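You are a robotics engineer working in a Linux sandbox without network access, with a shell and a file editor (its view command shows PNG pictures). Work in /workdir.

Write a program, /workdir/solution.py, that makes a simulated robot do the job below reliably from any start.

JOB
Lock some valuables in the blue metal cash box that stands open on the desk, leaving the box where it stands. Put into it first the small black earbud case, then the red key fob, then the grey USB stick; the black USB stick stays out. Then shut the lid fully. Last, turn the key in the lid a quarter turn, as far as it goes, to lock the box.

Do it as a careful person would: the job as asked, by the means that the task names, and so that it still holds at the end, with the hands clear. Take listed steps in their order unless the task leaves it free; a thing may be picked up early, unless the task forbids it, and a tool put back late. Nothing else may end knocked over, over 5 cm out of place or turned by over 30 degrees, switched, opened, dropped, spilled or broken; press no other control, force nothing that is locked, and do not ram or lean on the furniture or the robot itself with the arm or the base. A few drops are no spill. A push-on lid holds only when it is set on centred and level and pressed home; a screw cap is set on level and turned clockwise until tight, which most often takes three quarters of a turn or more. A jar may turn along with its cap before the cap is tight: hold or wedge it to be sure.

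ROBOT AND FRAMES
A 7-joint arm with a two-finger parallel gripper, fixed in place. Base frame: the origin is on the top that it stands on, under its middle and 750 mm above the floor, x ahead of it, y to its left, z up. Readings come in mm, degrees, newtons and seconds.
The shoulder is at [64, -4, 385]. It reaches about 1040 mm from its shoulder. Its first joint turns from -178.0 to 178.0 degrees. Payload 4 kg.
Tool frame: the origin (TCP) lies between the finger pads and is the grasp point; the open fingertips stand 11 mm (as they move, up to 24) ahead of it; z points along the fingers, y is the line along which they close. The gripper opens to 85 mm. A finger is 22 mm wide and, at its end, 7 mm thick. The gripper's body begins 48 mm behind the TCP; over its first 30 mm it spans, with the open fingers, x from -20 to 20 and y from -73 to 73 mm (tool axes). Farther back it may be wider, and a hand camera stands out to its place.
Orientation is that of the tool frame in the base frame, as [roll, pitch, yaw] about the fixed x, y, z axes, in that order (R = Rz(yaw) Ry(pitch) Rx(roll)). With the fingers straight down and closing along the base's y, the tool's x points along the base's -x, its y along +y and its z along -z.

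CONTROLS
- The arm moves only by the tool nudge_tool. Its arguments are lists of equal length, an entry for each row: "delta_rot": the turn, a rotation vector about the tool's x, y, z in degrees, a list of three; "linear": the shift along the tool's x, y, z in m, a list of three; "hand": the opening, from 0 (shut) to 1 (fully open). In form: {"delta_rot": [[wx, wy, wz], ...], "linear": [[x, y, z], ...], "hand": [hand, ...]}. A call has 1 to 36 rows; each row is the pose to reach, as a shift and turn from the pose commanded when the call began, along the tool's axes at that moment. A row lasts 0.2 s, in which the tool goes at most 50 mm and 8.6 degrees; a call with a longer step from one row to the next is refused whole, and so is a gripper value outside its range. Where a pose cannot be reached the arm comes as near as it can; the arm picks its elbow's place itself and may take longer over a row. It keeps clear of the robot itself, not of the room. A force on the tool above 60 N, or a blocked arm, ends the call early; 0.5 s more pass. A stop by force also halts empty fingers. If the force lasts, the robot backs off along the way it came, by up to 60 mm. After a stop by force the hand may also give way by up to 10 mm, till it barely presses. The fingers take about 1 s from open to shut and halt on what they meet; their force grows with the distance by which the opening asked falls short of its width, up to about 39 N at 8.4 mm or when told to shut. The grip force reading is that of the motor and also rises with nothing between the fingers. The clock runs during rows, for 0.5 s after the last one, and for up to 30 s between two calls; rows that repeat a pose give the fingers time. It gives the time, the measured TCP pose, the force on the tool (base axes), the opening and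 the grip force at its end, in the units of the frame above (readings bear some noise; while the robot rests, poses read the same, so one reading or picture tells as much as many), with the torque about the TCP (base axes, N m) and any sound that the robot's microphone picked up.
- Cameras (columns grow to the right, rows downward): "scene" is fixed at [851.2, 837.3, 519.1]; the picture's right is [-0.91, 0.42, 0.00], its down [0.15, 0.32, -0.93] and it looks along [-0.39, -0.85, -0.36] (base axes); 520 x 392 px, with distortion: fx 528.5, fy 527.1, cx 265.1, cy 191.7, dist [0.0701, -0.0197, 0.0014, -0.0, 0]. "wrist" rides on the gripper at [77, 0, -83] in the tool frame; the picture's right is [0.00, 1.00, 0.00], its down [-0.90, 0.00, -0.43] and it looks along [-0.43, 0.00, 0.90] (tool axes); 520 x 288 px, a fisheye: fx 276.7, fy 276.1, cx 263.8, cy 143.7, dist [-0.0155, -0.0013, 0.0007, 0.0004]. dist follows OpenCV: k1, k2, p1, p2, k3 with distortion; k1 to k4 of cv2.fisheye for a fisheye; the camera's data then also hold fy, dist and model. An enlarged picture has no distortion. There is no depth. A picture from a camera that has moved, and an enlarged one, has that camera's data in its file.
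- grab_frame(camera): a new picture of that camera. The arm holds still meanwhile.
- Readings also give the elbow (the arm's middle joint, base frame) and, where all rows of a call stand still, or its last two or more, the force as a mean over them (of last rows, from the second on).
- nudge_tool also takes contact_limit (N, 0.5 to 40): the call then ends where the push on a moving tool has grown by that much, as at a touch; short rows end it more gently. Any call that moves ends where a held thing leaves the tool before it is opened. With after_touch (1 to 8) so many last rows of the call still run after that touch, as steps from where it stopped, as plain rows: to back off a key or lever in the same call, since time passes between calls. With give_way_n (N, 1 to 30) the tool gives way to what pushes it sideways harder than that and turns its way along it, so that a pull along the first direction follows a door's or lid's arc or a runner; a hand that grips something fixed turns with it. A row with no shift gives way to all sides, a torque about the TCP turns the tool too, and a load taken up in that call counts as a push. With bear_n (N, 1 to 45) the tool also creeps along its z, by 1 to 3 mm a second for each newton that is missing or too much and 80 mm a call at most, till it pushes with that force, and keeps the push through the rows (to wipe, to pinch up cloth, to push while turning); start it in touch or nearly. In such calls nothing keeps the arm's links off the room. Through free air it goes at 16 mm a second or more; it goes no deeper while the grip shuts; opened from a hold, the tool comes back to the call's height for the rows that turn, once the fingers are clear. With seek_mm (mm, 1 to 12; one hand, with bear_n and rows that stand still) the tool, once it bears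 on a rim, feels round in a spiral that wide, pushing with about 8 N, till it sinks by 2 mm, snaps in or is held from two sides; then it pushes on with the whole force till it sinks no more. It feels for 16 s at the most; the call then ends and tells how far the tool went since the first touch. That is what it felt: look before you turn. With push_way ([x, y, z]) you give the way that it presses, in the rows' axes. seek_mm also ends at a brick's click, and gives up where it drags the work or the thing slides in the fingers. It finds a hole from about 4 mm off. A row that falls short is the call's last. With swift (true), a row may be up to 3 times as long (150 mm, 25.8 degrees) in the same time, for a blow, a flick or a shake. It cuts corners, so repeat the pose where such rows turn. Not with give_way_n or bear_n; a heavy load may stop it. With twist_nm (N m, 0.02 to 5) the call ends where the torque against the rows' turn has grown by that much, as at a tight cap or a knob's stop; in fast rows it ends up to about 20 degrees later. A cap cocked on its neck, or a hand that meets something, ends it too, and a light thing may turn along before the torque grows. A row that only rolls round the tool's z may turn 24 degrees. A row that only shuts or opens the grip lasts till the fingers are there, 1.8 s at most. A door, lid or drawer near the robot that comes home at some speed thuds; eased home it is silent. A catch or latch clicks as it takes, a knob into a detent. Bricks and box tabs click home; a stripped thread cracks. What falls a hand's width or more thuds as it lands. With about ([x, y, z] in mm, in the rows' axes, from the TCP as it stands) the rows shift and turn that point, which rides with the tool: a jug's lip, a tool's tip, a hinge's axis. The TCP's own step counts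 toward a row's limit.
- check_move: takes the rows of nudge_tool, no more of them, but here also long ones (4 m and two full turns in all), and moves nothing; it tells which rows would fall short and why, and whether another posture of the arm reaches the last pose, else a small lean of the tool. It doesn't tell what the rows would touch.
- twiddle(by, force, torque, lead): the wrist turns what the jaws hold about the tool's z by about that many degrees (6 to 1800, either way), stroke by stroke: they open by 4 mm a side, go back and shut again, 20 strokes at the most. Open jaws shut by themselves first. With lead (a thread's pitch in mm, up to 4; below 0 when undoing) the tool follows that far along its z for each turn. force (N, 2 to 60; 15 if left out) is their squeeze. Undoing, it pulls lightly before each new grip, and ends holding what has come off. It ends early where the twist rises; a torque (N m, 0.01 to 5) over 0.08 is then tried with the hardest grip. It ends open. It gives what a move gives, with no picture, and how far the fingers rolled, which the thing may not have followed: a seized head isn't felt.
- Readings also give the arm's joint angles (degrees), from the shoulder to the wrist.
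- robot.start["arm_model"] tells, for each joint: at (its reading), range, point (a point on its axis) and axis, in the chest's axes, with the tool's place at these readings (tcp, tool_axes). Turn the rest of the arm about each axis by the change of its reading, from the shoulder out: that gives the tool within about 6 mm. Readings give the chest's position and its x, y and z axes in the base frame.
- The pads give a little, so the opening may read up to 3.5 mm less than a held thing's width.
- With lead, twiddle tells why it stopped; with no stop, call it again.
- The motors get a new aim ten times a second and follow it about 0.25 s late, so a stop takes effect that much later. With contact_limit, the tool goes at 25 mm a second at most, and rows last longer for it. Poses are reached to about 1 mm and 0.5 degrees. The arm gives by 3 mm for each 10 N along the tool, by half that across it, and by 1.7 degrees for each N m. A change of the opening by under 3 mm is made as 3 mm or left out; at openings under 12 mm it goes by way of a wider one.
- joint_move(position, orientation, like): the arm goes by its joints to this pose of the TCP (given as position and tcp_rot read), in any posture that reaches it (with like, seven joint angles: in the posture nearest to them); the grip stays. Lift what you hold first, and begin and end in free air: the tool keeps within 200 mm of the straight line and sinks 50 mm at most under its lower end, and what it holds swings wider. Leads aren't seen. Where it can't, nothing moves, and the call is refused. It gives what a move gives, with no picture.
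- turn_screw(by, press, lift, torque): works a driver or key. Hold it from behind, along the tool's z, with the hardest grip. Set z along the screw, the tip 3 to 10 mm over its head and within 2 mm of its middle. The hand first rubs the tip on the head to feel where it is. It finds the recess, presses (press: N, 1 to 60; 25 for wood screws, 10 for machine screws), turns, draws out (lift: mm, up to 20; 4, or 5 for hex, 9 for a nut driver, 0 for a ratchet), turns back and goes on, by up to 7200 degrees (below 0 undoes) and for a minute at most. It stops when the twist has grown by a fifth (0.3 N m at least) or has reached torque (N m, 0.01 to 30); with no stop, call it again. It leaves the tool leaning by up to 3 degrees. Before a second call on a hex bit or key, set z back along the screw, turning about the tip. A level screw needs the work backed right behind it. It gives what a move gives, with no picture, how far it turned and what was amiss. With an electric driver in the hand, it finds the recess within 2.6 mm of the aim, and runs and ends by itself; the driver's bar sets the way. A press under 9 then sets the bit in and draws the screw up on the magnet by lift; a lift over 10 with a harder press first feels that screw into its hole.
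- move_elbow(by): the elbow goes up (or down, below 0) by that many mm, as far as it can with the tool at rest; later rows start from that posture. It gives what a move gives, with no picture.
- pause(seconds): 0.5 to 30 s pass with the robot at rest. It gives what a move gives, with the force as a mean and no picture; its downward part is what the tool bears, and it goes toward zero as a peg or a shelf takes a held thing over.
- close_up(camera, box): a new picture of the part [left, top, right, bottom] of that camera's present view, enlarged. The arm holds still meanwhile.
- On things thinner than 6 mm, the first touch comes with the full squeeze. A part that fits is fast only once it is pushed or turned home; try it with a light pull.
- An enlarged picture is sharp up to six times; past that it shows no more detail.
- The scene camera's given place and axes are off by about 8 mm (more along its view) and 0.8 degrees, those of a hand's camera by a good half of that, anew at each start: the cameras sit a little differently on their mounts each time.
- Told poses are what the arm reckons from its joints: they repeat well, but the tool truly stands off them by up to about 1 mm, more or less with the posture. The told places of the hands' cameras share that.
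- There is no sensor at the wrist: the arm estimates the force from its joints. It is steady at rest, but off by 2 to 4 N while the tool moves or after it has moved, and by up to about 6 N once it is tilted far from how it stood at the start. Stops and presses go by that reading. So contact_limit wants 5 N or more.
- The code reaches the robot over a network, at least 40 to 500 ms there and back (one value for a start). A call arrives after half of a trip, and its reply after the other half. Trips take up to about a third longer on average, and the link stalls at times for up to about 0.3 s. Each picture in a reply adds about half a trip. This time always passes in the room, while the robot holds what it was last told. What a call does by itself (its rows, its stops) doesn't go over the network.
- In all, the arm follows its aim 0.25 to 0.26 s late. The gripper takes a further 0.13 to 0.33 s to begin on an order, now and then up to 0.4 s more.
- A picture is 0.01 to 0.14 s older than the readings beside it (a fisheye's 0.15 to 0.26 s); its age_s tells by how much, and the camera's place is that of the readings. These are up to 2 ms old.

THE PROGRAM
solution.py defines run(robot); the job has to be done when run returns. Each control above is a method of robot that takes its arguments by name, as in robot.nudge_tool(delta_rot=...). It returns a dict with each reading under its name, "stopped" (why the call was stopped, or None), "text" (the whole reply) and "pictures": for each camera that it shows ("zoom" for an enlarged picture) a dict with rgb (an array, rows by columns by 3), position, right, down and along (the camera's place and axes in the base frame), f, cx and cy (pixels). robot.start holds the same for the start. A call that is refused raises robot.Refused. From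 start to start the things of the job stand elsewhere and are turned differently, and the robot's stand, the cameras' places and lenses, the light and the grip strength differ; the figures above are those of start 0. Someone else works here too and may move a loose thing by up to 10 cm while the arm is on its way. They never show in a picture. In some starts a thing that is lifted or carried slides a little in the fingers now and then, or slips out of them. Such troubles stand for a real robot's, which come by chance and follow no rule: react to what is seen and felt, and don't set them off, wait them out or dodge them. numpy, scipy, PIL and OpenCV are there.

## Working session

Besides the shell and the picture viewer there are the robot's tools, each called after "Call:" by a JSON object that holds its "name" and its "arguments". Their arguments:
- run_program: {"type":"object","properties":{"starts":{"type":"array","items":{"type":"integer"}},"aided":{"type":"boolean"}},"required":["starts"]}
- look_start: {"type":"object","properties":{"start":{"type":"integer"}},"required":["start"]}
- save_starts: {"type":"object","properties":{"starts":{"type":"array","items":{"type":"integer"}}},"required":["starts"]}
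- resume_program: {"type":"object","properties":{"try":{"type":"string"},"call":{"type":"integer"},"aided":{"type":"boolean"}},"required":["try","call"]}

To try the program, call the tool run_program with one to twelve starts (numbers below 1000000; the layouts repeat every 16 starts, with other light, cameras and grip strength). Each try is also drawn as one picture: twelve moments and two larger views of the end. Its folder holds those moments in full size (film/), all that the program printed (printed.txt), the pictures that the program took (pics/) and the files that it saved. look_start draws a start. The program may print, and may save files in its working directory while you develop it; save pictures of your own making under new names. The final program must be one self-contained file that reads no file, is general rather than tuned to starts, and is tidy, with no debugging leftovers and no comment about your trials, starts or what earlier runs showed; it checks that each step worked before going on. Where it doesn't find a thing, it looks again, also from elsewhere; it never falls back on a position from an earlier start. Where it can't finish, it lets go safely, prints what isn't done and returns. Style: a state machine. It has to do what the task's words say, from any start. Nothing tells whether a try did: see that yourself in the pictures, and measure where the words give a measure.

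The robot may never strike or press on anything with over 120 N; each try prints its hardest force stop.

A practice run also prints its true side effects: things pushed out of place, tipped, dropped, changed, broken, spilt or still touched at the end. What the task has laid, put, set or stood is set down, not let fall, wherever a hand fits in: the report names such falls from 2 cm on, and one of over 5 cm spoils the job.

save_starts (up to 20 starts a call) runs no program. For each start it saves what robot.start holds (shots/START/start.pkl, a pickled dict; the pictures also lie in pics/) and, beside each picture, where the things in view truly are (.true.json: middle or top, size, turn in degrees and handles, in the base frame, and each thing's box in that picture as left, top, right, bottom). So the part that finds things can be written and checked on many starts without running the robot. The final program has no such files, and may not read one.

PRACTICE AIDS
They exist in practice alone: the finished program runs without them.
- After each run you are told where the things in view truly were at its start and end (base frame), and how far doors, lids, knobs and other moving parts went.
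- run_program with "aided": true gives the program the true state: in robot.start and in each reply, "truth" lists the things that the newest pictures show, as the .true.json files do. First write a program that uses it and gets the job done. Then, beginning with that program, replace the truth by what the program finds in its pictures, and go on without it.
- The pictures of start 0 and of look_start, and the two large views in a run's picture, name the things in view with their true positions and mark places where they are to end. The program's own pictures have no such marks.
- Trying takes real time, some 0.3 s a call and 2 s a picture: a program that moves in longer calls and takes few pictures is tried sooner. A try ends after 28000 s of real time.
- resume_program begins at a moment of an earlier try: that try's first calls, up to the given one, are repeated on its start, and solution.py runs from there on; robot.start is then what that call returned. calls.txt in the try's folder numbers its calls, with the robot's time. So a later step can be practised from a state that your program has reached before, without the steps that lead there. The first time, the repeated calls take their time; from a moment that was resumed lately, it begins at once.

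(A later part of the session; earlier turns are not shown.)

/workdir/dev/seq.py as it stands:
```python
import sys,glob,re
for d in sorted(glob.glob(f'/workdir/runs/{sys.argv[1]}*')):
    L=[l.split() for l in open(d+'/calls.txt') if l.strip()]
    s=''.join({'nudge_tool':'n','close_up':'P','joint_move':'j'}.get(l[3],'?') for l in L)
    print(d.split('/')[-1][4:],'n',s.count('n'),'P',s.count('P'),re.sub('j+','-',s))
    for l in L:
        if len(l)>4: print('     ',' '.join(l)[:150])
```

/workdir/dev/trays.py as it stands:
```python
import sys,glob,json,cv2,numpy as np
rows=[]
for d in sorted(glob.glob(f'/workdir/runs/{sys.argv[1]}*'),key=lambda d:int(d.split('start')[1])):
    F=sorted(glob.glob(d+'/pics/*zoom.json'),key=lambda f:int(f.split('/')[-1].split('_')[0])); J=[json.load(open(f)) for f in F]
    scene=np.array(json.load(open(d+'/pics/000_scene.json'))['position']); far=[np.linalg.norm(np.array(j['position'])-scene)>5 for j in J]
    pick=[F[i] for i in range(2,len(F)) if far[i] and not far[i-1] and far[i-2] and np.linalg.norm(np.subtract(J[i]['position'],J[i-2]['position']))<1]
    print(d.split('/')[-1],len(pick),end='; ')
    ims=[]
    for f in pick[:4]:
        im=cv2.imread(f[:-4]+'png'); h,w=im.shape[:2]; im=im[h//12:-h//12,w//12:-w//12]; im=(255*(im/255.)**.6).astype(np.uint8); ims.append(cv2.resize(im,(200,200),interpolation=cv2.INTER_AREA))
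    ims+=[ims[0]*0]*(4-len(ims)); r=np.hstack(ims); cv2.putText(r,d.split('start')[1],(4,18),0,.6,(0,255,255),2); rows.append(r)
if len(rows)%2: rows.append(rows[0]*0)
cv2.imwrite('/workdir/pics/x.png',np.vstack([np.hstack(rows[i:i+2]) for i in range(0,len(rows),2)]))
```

View /workdir/pics/x.png

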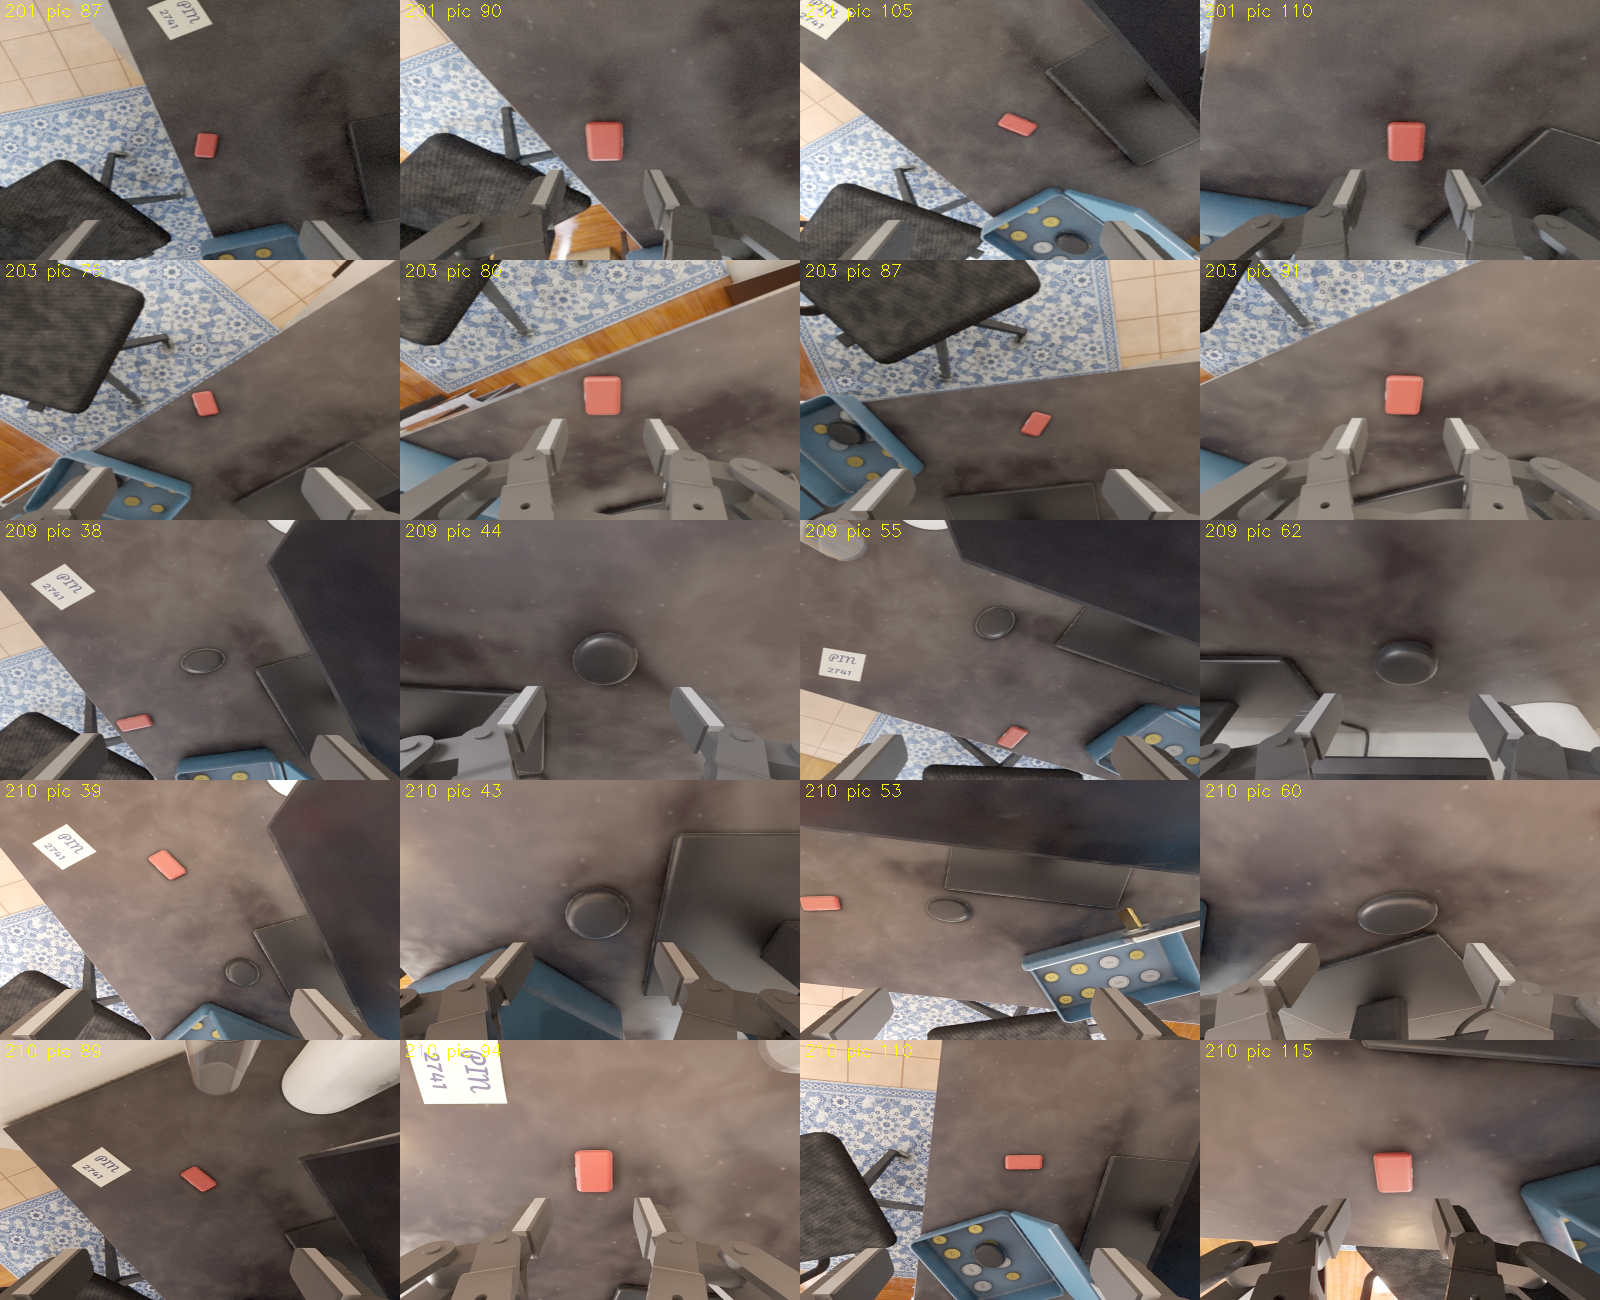

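Call:
{"name": "run_program", "arguments": {"starts": [212,213,214,215,220,226,236,242]}}

```text
start 212: the program ran to its end; ended at 384 s after 146 calls; force stops 0; side effects: none; picture: runs/040_start212/film.png
truly, at the start (base frame, mm): earbud case middle [651.0, -342.0, 13.0], turned -148.0 degrees; cash box middle [281.0, -88.0, 30.0], turned 152.0 degrees; key fob middle [503.0, -321.0, 6.0], turned 79.0 degrees; cash box lid middle [236.0, -172.0, 138.0], turned to 100.0 degrees (shut 0.0, open 100.0); coin middle [372.0, -81.0, 6.0], turned 147.0 degrees; coin middle [337.0, -63.0, 5.0], turned 156.0 degrees; coin middle [288.0, -46.0, 5.0], turned 156.0 degrees; coin middle [343.0, -135.0, 6.0], turned 156.0 degrees
truly, at the end (base frame, mm): cash box middle [282.0, -89.0, 30.0], turned 154.0 degrees; cash box lid middle [283.0, -88.0, 65.0], turned to -0.0 degrees (shut 0.0, open 100.0); cash box key middle [302.0, -49.0, 82.0], turned to 0.0 degrees (shut 0.0, open 90.0); desk drawer key middle [359.0, -1.0, -78.0], turned to 0.0 degrees (shut 0.0, open 90.0); desk drawer middle [152.0, -26.0, -113.0], slid to 0.0 (shut 0.0, open 320.0); monitor middle [320.0, -440.0, 211.0], turned 135.0 degrees; USB stick middle [34.0, -277.0, 4.0], turned 135.0 degrees
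truly, parts that move: cash box lid turns from 0 (shut) to 100 (open) degrees: 100 at the start, -0 to 100 on the way, -0 at the end; cash box key turns from 0 (shut) to 90 (open) degrees: 90 at the start, -0 to 90 on the way, 0 at the end; desk drawer key turns from 0 (shut) to 90 (open) degrees: 0 at the start, 0 to 0 on the way, 0 at the end; desk drawer slides from 0 (shut) to 320 (open) mm: 0 at the start, 0 to 0 on the way, 0 at the end
The lid is shut and the key is turned.

start 213: the program ran to its end; ended at 443 s after 162 calls; force stops 0; side effects: none; picture: runs/040_start213/film.png
truly, at the start (base frame, mm): earbud case middle [744.0, 32.0, 13.0], turned -161.0 degrees; cash box middle [384.0, 85.0, 30.0], turned -81.0 degrees; key fob middle [615.0, 120.0, 6.0], turned -138.0 degrees; USB stick middle [180.0, -222.0, 4.0], turned 180.0 degrees; cash box lid middle [478.0, 99.0, 138.0], turned to 100.0 degrees (shut 0.0, open 100.0); cash box key middle [501.0, 103.0, 178.0], turned to 90.0 degrees (shut 0.0, open 90.0); coin middle [330.0, 114.0, 5.0], turned -77.0 degrees; coin middle [393.0, 118.0, 5.0], turned -79.0 degrees
truly, at the end (base frame, mm): cash box middle [391.0, 90.0, 30.0], turned -78.0 degrees; cash box lid middle [389.0, 89.0, 65.0], turned to -0.0 degrees (shut 0.0, open 100.0); cash box key middle [347.0, 81.0, 82.0], turned to 0.0 degrees (shut 0.0, open 90.0); monitor middle [537.0, -135.0, 211.0], turned 180.0 degrees; USB stick middle [220.0, -222.0, 4.0], turned 180.0 degrees; desk drawer key middle [255.0, 203.0, -78.0], turned to 0.0 degrees (shut 0.0, open 90.0); desk drawer middle [126.0, 39.0, -113.0], slid to 0.0 (shut 0.0, open 320.0); monitor cord middle [652.0, -242.0, 57.0]
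truly, parts that move: cash box lid turns from 0 (shut) to 100 (open) degrees: 100 at the start, -0 to 100 on the way, -0 at the end; cash box key turns from 0 (shut) to 90 (open) degrees: 90 at the start, -0 to 90 on the way, 0 at the end; desk drawer key turns from 0 (shut) to 90 (open) degrees: 0 at the start, 0 to 0 on the way, 0 at the end; desk drawer slides from 0 (shut) to 320 (open) mm: 0 at the start, 0 to 0 on the way, 0 at the end
The lid is shut and the key is turned.

start 214: the program ran to its end; ended at 390 s after 142 calls; force stops 0; side effects: none; picture: runs/040_start214/film.png
truly, at the start (base frame, mm): earbud case middle [555.0, 121.0, 13.0], turned 164.0 degrees; cash box middle [374.0, 118.0, 30.0], turned 165.0 degrees; key fob middle [731.0, 121.0, 6.0], turned 2.0 degrees; USB stick middle [180.0, -222.0, 4.0], turned 180.0 degrees; cash box lid middle [350.0, 26.0, 138.0], turned to 100.0 degrees (shut 0.0, open 100.0); monitor middle [537.0, -135.0, 211.0], turned 180.0 degrees; monitor power point switch middle [690.0, -337.0, 202.0], turned to 8.0 degrees (shut -8.0, open 8.0); monitor plug middle [690.0, -329.0, 150.0], turned 180.0 degrees; monitor cord middle [652.0, -242.0, 57.0]
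truly, at the end (base frame, mm): cash box middle [374.0, 118.0, 30.0], turned 168.0 degrees; cash box lid middle [375.0, 120.0, 65.0], turned to -0.0 degrees (shut 0.0, open 100.0); cash box key middle [384.0, 162.0, 82.0], turned to -0.0 degrees (shut 0.0, open 90.0); desk drawer key middle [255.0, 203.0, -78.0], turned to 0.0 degrees (shut 0.0, open 90.0); monitor middle [537.0, -135.0, 211.0], turned 180.0 degrees
truly, parts that move: cash box lid turns from 0 (shut) to 100 (open) degrees: 100 at the start, -0 to 100 on the way, -0 at the end; monitor power point switch turns from -8 (shut) to 8 (open) degrees: 8 at the start, 8 to 8 on the way, 8 at the end; cash box key turns from 0 (shut) to 90 (open) degrees: 90 at the start, -0 to 90 on the way, -0 at the end; desk drawer key turns from 0 (shut) to 90 (open) degrees: 0 at the start, 0 to 0 on the way, 0 at the end; desk drawer slides from 0 (shut) to 320 (open) mm: 0 at the start, 0 to 0 on the way, 0 at the end
The lid is shut and the key is turned.

start 215: the program ran to its end; ended at 358 s after 143 calls; force stops 0; side effects: none; picture: runs/040_start215/film.png
truly, at the start (base frame, mm): earbud case middle [914.0, 40.0, 13.0], turned 141.0 degrees; cash box middle [494.0, 123.0, 30.0], turned 93.0 degrees; key fob middle [821.0, 145.0, 6.0], turned 148.0 degrees; USB stick middle [180.0, -222.0, 4.0], turned 180.0 degrees; cash box lid middle [399.0, 117.0, 138.0], turned to 100.0 degrees (shut 0.0, open 100.0); cash box key middle [376.0, 116.0, 178.0], turned to 90.0 degrees (shut 0.0, open 90.0); monitor middle [537.0, -135.0, 211.0], turned 180.0 degrees; monitor power point switch middle [690.0, -337.0, 202.0], turned to 8.0 degrees (shut -8.0, open 8.0); monitor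 plug middle [690.0, -329.0, 150.0], turned 180.0 degrees; monitor cord middle [652.0, -242.0, 57.0]
truly, at the end (base frame, mm): cash box middle [496.0, 120.0, 30.0], turned 96.0 degrees; cash box lid middle [497.0, 120.0, 65.0], turned to -0.0 degrees (shut 0.0, open 100.0); cash box key middle [540.0, 125.0, 82.0], turned to 0.0 degrees (shut 0.0, open 90.0); monitor middle [537.0, -135.0, 211.0], turned 180.0 degrees; monitor cord middle [652.0, -242.0, 57.0]; PIN note middle [910.0, 120.0, 1.0], its own corners [[933.0, 155.0, 0.0], [875.0, 143.0, 0.0], [887.0, 84.0, 0.0], [946.0, 97.0, 0.0]], 100% lying open; desk drawer key middle [255.0, 203.0, -78.0], turned to 0.0 degrees (shut 0.0, open 90.0)
truly, parts that move: cash box lid turns from 0 (shut) to 100 (open) degrees: 100 at the start, -0 to 100 on the way, -0 at the end; cash box key turns from 0 (shut) to 90 (open) degrees: 90 at the start, -0 to 90 on the way, 0 at the end; monitor power point switch turns from -8 (shut) to 8 (open) degrees: 8 at the start, 8 to 8 on the way, 8 at the end; desk drawer key turns from 0 (shut) to 90 (open) degrees: 0 at the start, 0 to 0 on the way, 0 at the end; desk drawer slides from 0 (shut) to 320 (open) mm: 0 at the start, 0 to 0 on the way, 0 at the end
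The lid is shut and the key is turned.

start 220: the program ran to its end; ended at 380 s after 144 calls; force stops 0; side effects: none; picture: runs/040_start220/film.png
truly, at the start (base frame, mm): earbud case middle [700.0, 9.0, 13.0], turned -140.0 degrees; cash box middle [422.0, 79.0, 30.0], turned 13.0 degrees; key fob middle [795.0, 16.0, 6.0], turned 56.0 degrees; USB stick middle [130.0, -222.0, 4.0], turned 180.0 degrees; cash box lid middle [400.0, 171.0, 138.0], turned to 100.0 degrees (shut 0.0, open 100.0); cash box key middle [395.0, 194.0, 178.0], turned to 90.0 degrees (shut 0.0, open 90.0); monitor middle [487.0, -135.0, 211.0], turned 180.0 degrees; coin middle [444.0, 43.0, 5.0], turned 17.0 degrees; coin middle [492.0, 50.0, 5.0], turned 9.0 degrees; coin middle [397.0, 23.0, 5.0], turned 18.0 degrees; coin middle [434.0, 93.0, 5.0], turned 9.0 degrees; coin middle [359.0, 13.0, 6.0], turned 9.0 degrees; coin middle [475.0, 103.0, 6.0], turned 17.0 degrees; coin middle [388.0, 85.0, 5.0], turned 16.0 degrees; coin middle [345.0, 73.0, 6.0], turned 17.0 degrees; monitor cord middle [603.0, -241.0, 57.0]
truly, at the end (base frame, mm): cash box middle [420.0, 77.0, 30.0], turned 15.0 degrees; cash box lid middle [421.0, 75.0, 65.0], turned to -0.0 degrees (shut 0.0, open 100.0); cash box key middle [432.0, 33.0, 82.0], turned to 0.0 degrees (shut 0.0, open 90.0); monitor middle [487.0, -135.0, 211.0], turned 180.0 degrees; monitor cord middle [603.0, -241.0, 57.0]; USB stick middle [170.0, -222.0, 4.0], turned 180.0 degrees; desk drawer key middle [205.0, 203.0, -78.0], turned to 0.0 degrees (shut 0.0, open 90.0); PIN note middle [860.0, 120.0, 1.0], its own corners [[883.0, 156.0, 0.0], [824.0, 143.0, 0.0], [837.0, 84.0, 0.0],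 [896.0, 97.0, 0.0]], 100% lying open
truly, parts that move: cash box lid turns from 0 (shut) to 100 (open) degrees: 100 at the start, -0 to 100 on the way, -0 at the end; cash box key turns from 0 (shut) to 90 (open) degrees: 90 at the start, -0 to 90 on the way, 0 at the end; desk drawer key turns from 0 (shut) to 90 (open) degrees: 0 at the start, 0 to 0 on the way, 0 at the end; desk drawer slides from 0 (shut) to 320 (open) mm: 0 at the start, 0 to 0 on the way, 0 at the end
The lid is shut and the key is turned.

start 226: the program ran to its end; ended at 484 s after 165 calls; force stops 0; side effects: none; picture: runs/040_start226/film.png
truly, at the start (base frame, mm): earbud case middle [576.0, -2.0, 13.0], turned 173.0 degrees; cash box middle [402.0, 84.0, 30.0], turned -147.0 degrees; key fob middle [825.0, 8.0, 6.0], turned -168.0 degrees; USB stick middle [180.0, -222.0, 4.0], turned 180.0 degrees; cash box lid middle [454.0, 4.0, 138.0], turned to 100.0 degrees (shut 0.0, open 100.0); monitor middle [537.0, -135.0, 211.0], turned 180.0 degrees; coin middle [436.0, 90.0, 5.0], turned -144.0 degrees; coin middle [395.0, 67.0, 5.0], turned -151.0 degrees; coin middle [473.0, 116.0, 6.0], turned -143.0 degrees; coin middle [361.0, 43.0, 6.0], turned -143.0 degrees; coin middle [369.0, 111.0, 5.0], turned -143.0 degrees; coin middle [407.0, 145.0, 5.0], turned -143.0 degrees; coin middle [439.0, 168.0, 6.0], turned -151.0 degrees; coin middle [326.0, 88.0, 5.0], turned -151.0 degrees
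truly, at the end (base frame, mm): cash box middle [405.0, 85.0, 30.0], turned -145.0 degrees; cash box lid middle [404.0, 86.0, 65.0], turned to -0.0 degrees (shut 0.0, open 100.0); cash box key middle [379.0, 121.0, 82.0], turned to 0.0 degrees (shut 0.0, open 90.0); monitor middle [537.0, -135.0, 211.0], turned 180.0 degrees; desk drawer key middle [255.0, 203.0, -78.0], turned to 0.0 degrees (shut 0.0, open 90.0); USB stick middle [220.0, -222.0, 4.0], turned 180.0 degrees; desk drawer middle [126.0, 39.0, -113.0], slid to 0.0 (shut 0.0, open 320.0); monitor cord middle [653.0, -241.0, 57.0]
truly, parts that move: cash box lid turns from 0 (shut) to 100 (open) degrees: 100 at the start, -0 to 100 on the way, -0 at the end; cash box key turns from 0 (shut) to 90 (open) degrees: 90 at the start, -0 to 90 on the way, 0 at the end; desk drawer key turns from 0 (shut) to 90 (open) degrees: 0 at the start, 0 to 0 on the way, 0 at the end; desk drawer slides from 0 (shut) to 320 (open) mm: 0 at the start, 0 to 0 on the way, 0 at the end
The lid is shut and the key is turned.

start 236: the program ran to its end; ended at 426 s after 142 calls; force stops 0; side effects: none; picture: runs/040_start236/film.png
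truly, at the start (base frame, mm): earbud case middle [700.0, 9.0, 13.0], turned -140.0 degrees; cash box middle [422.0, 79.0, 30.0], turned 13.0 degrees; key fob middle [795.0, 16.0, 6.0], turned 56.0 degrees; USB stick middle [130.0, -222.0, 4.0], turned 180.0 degrees; cash box lid middle [400.0, 171.0, 138.0], turned to 100.0 degrees (shut 0.0, open 100.0); cash box key middle [395.0, 194.0, 178.0], turned to 90.0 degrees (shut 0.0, open 90.0); monitor middle [487.0, -135.0, 211.0], turned 180.0 degrees
truly, at the end (base frame, mm): cash box middle [422.0, 79.0, 30.0], turned 15.0 degrees; cash box lid middle [423.0, 77.0, 65.0], turned to -0.0 degrees (shut 0.0, open 100.0); cash box key middle [434.0, 36.0, 82.0], turned to -0.0 degrees (shut 0.0, open 90.0); monitor middle [487.0, -135.0, 211.0], turned 180.0 degrees; monitor cord middle [602.0, -242.0, 57.0]; USB stick middle [170.0, -222.0, 4.0], turned 180.0 degrees; PIN note middle [860.0, 120.0, 1.0], its own corners [[883.0, 155.0, 0.0], [825.0, 143.0, 0.0], [837.0, 84.0, 0.0], [896.0, 97.0, 0.0]], 100% lying open; desk drawer key middle [205.0, 203.0, -78.0], turned to 0.0 degrees (shut 0.0, open 90.0)
truly, parts that move: cash box lid turns from 0 (shut) to 100 (open) degrees: 100 at the start, -0 to 100 on the way, -0 at the end; cash box key turns from 0 (shut) to 90 (open) degrees: 90 at the start, -0 to 90 on the way, -0 at the end; desk drawer key turns from 0 (shut) to 90 (open) degrees: 0 at the start, 0 to 0 on the way, 0 at the end; desk drawer slides from 0 (shut) to 320 (open) mm: 0 at the start, 0 to 0 on the way, 0 at the end
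The lid is shut and the key is turned.

start 242: the program ran to its end; ended at 444 s after 163 calls; force stops 0; side effects: none; picture: runs/040_start242/film.png
truly, at the start (base frame, mm): earbud case middle [576.0, -2.0, 13.0], turned 173.0 degrees; cash box middle [402.0, 84.0, 30.0], turned -147.0 degrees; key fob middle [825.0, 8.0, 6.0], turned -168.0 degrees; USB stick middle [180.0, -222.0, 4.0], turned 180.0 degrees; cash box lid middle [454.0, 4.0, 138.0], turned to 100.0 degrees (shut 0.0, open 100.0); cash box key middle [467.0, -15.0, 178.0], turned to 90.0 degrees (shut 0.0, open 90.0); monitor middle [537.0, -135.0, 211.0], turned 180.0 degrees
truly, at the end (base frame, mm): cash box middle [404.0, 83.0, 30.0], turned -145.0 degrees; cash box lid middle [403.0, 84.0, 65.0], turned to -0.0 degrees (shut 0.0, open 100.0); cash box key middle [378.0, 120.0, 82.0], turned to 0.0 degrees (shut 0.0, open 90.0); monitor middle [537.0, -135.0, 211.0], turned 180.0 degrees; desk drawer key middle [255.0, 203.0, -78.0], turned to 0.0 degrees (shut 0.0, open 90.0); USB stick middle [220.0, -222.0, 4.0], turned 180.0 degrees; desk drawer middle [126.0, 39.0, -113.0], slid to 0.0 (shut 0.0, open 320.0)
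truly, parts that move: cash box lid turns from 0 (shut) to 100 (open) degrees: 100 at the start, -0 to 100 on the way, -0 at the end; cash box key turns from 0 (shut) to 90 (open) degrees: 90 at the start, -0 to 90 on the way, 0 at the end; desk drawer key turns from 0 (shut) to 90 (open) degrees: 0 at the start, 0 to 0 on the way, 0 at the end; desk drawer slides from 0 (shut) to 320 (open) mm: 0 at the start, 0 to 0 on the way, 0 at the end
The lid is shut and the key is turned.
```

```bash
cd /workdir && python3 dev/trays.py 040; echo; python3 dev/seq.py 040; md5sum solution.py runs/039_start200/solution.py runs/040_start242/solution.py; grep -nE "truth|open\(|pickle|json|imwrite|TODO|debug" solution.py
```

```text
040_start212 3; 040_start213 3; 040_start214 3; 040_start215 3; 040_start220 3; 040_start226 3; 040_start236 3; 040_start242 3; 
start212 n 48 P 39 nPP-PP-PP-PPPP-P-P-Pn-Pnnnn-PPnnnn-nPPP-Pn-Pnnnn-PPnnnn-nPPP-Pn-Pnnnn-PPnnnn-nPPPn-nnnnnnn-nPP-Pn-nnnnnn-nPP-P
start213 n 55 P 42 nPP-PP-PP-PPPP-P-P-P-Pn-Pnnnn-PPnnnn-nPPP-Pn-Pnnn-nPn-Pnnnn-PPnnnnn-nPPP-Pn-Pnnnn-PPnnnnn-nPPPn-nnnnnnn-nPP-Pn-nnnnnn-nPP-P
start214 n 48 P 40 nPP-PP-PP-PPPP-P-P-Pn-P-Pnnnn-PPnnnn-nPPP-Pn-Pnnnn-PPnnnn-nPPP-Pn-Pnnnn-PPnnnn-nPPPn-nnnnnnn-nPP-Pn-nnnnnn-nPP-P
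start215 n 48 P 39 nPP-PP-PP-PPPP-P-P-Pn-Pnnnn-PPnnnn-nPPP-Pn-Pnnnn-PPnnnn-nPPP-Pn-Pnnnn-PPnnnn-nPPPn-nnnnnnn-nPP-Pn-nnnnnn-nPP-P
start220 n 48 P 39 nPP-PP-PP-PPPP-P-P-Pn-Pnnnn-PPnnnn-nPPP-Pn-Pnnnn-PPnnnn-nPPP-Pn-Pnnnn-PPnnnn-nPPPn-nnnnnnn-nPP-Pn-nnnnnn-nPP-P
start226 n 54 P 41 nPP-PP-PP-PPPP-P-P-Pn-Pnnn-nPn-Pnnnn-PPnnnn-nPPP-Pn-Pnnnn-PPnnnnn-nPPP-Pn-Pnnnn-PPnnnn-nPPPn-nnnnnnn-nPP-Pn-nnnnnn-nPP-P
start236 n 49 P 39 nPP-PP-PP-PPPP-P-P-Pn-Pnnnn-PPnnnn-nPPP-Pn-Pnnnn-PPnnnnn-nPPP-Pn-Pnnnn-PPnnnn-nPPPn-nnnnnnn-nPP-Pn-nnnnnn-nPP-P
start242 n 49 P 40 nPP-PP-PP-PPPP-P-P-P-Pn-Pnnnn-PPnnnn-nPPP-Pn-Pnnnn-n-PPnnnn-nPPP-Pn-Pnnnn-PPnnnn-nPPPn-nnnnnnn-nPP-Pn-nnnnnn-nPP-P
098ec577ab5f414cce0f1a8d1e2b7774  solution.py
098ec577ab5f414cce0f1a8d1e2b7774  runs/039_start200/solution.py
098ec577ab5f414cce0f1a8d1e2b7774  runs/040_start242/solution.py
```

View /workdir/pics/x.png

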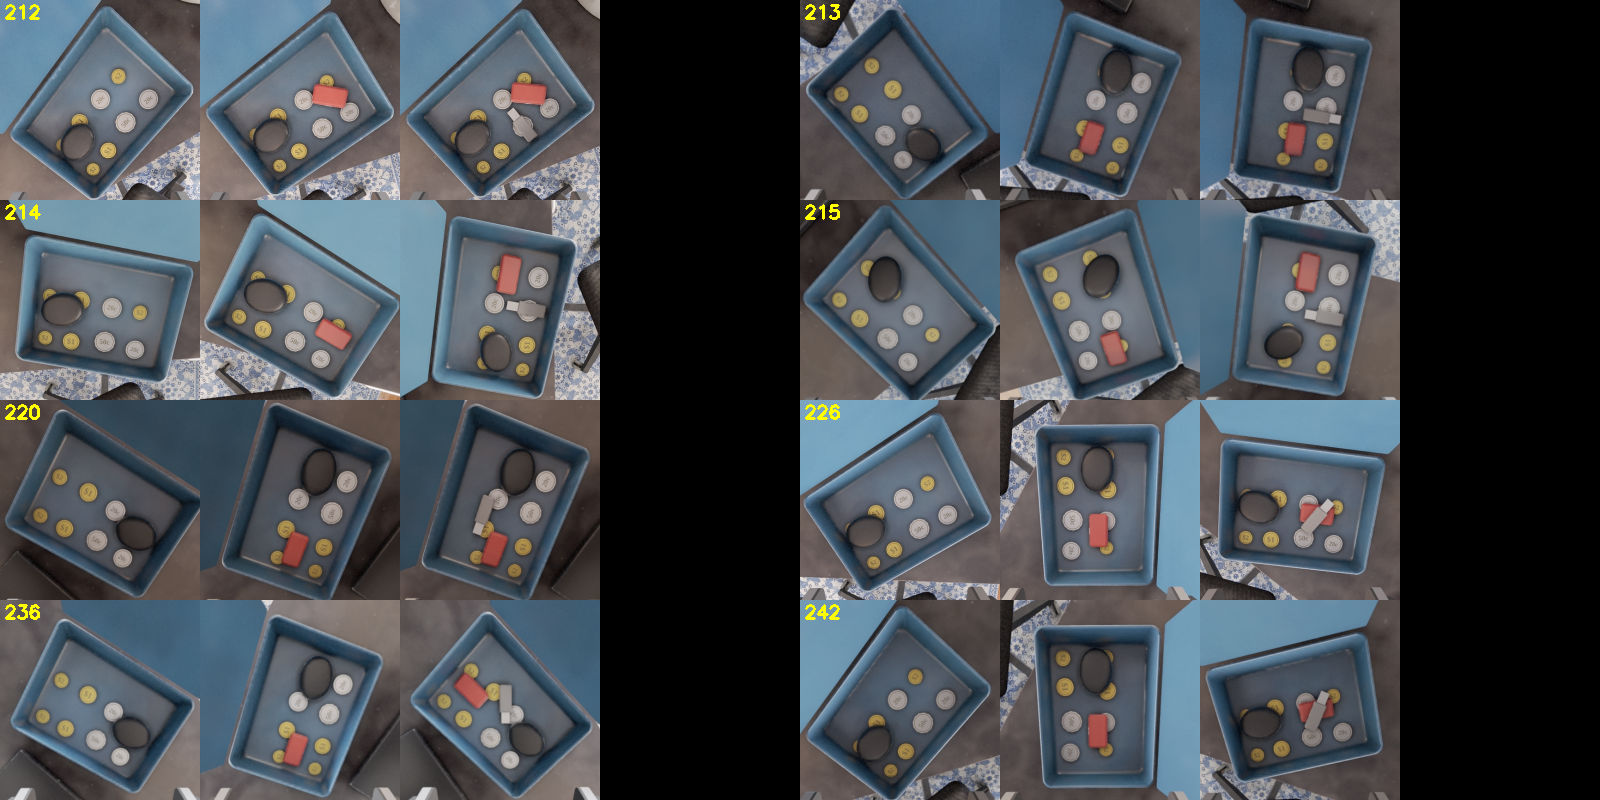

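```bash
cd /workdir/dev && sed -e "s/for d,pats in (.*):/for d,pats in (('040_start213',['Pnnnj+nP']),('040_start226',['Pnnnj+nP'])):/" -e "s/st==203/st==213/" t52.py > t53.py && OMP_NUM_THREADS=1 python3 t53.py
```

```text
040_start213 Pnnnj+nP calls 60 66 [('168.7', 'c'), ('174.4', 'n'), ('176.8', 'n'), ('179.4', 'n'), ('183.9', 'j'), ('186.8', 'n'), ('187.2', 'c')]
   start place [615. 120.   0.]
   pic 77 [613.4 120.   42. ] 0.78
   pic 81 [613.4 121.6  42. ] 0.69
   pic 89 [530.2 118.4  42. ] 0.76
   pic 94 [528.6 123.2  42. ] 0.67
040_start226 Pnnnj+nP calls 33 41 [('99.7', 'c'), ('105.8', 'n'), ('108.7', 'n'), ('111.4', 'n'), ('113.4', 'j'), ('117.3', 'j'), ('121.1', 'j'), ('124.1', 'n'), ('124.5', 'c')]
   start place [576.  -2.   0.]
   pic 40 [579.2   1.2   0. ] 0.63
   pic 46 [580.8   1.2 174. ] 0.57
   pic 57 [659.2  42.8   0. ] 0.66
   pic 63 [668.8  49.2 162. ] 0.42
```

View /workdir/pics/x.png

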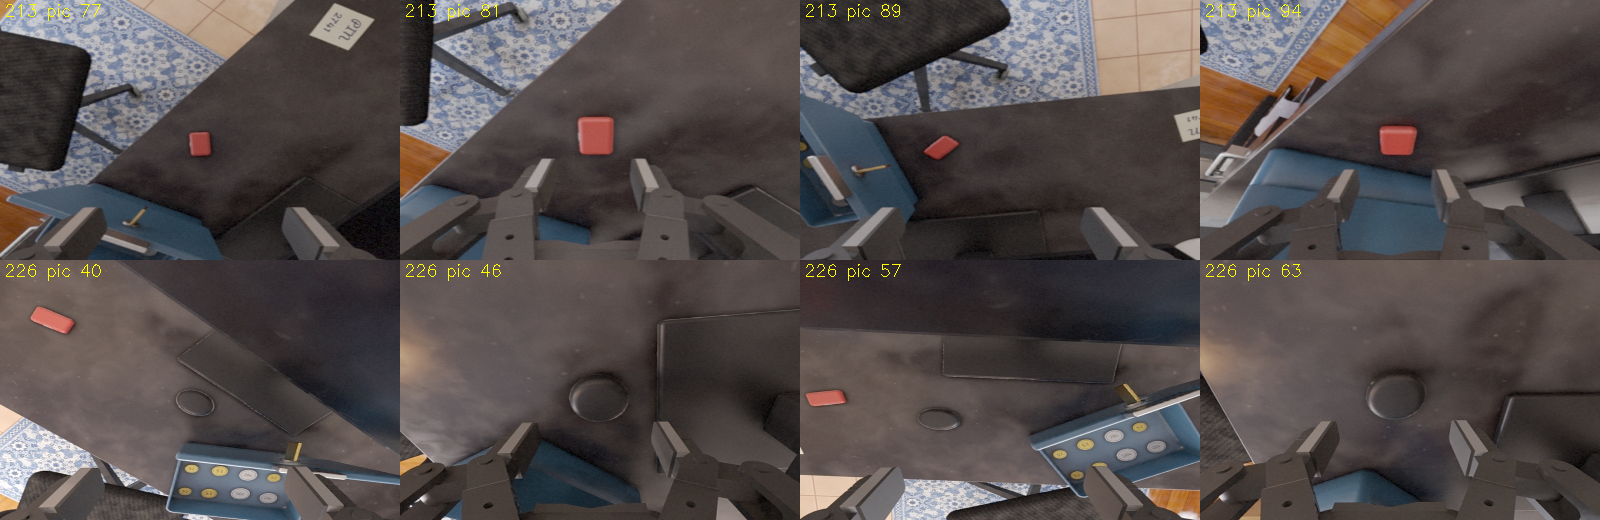

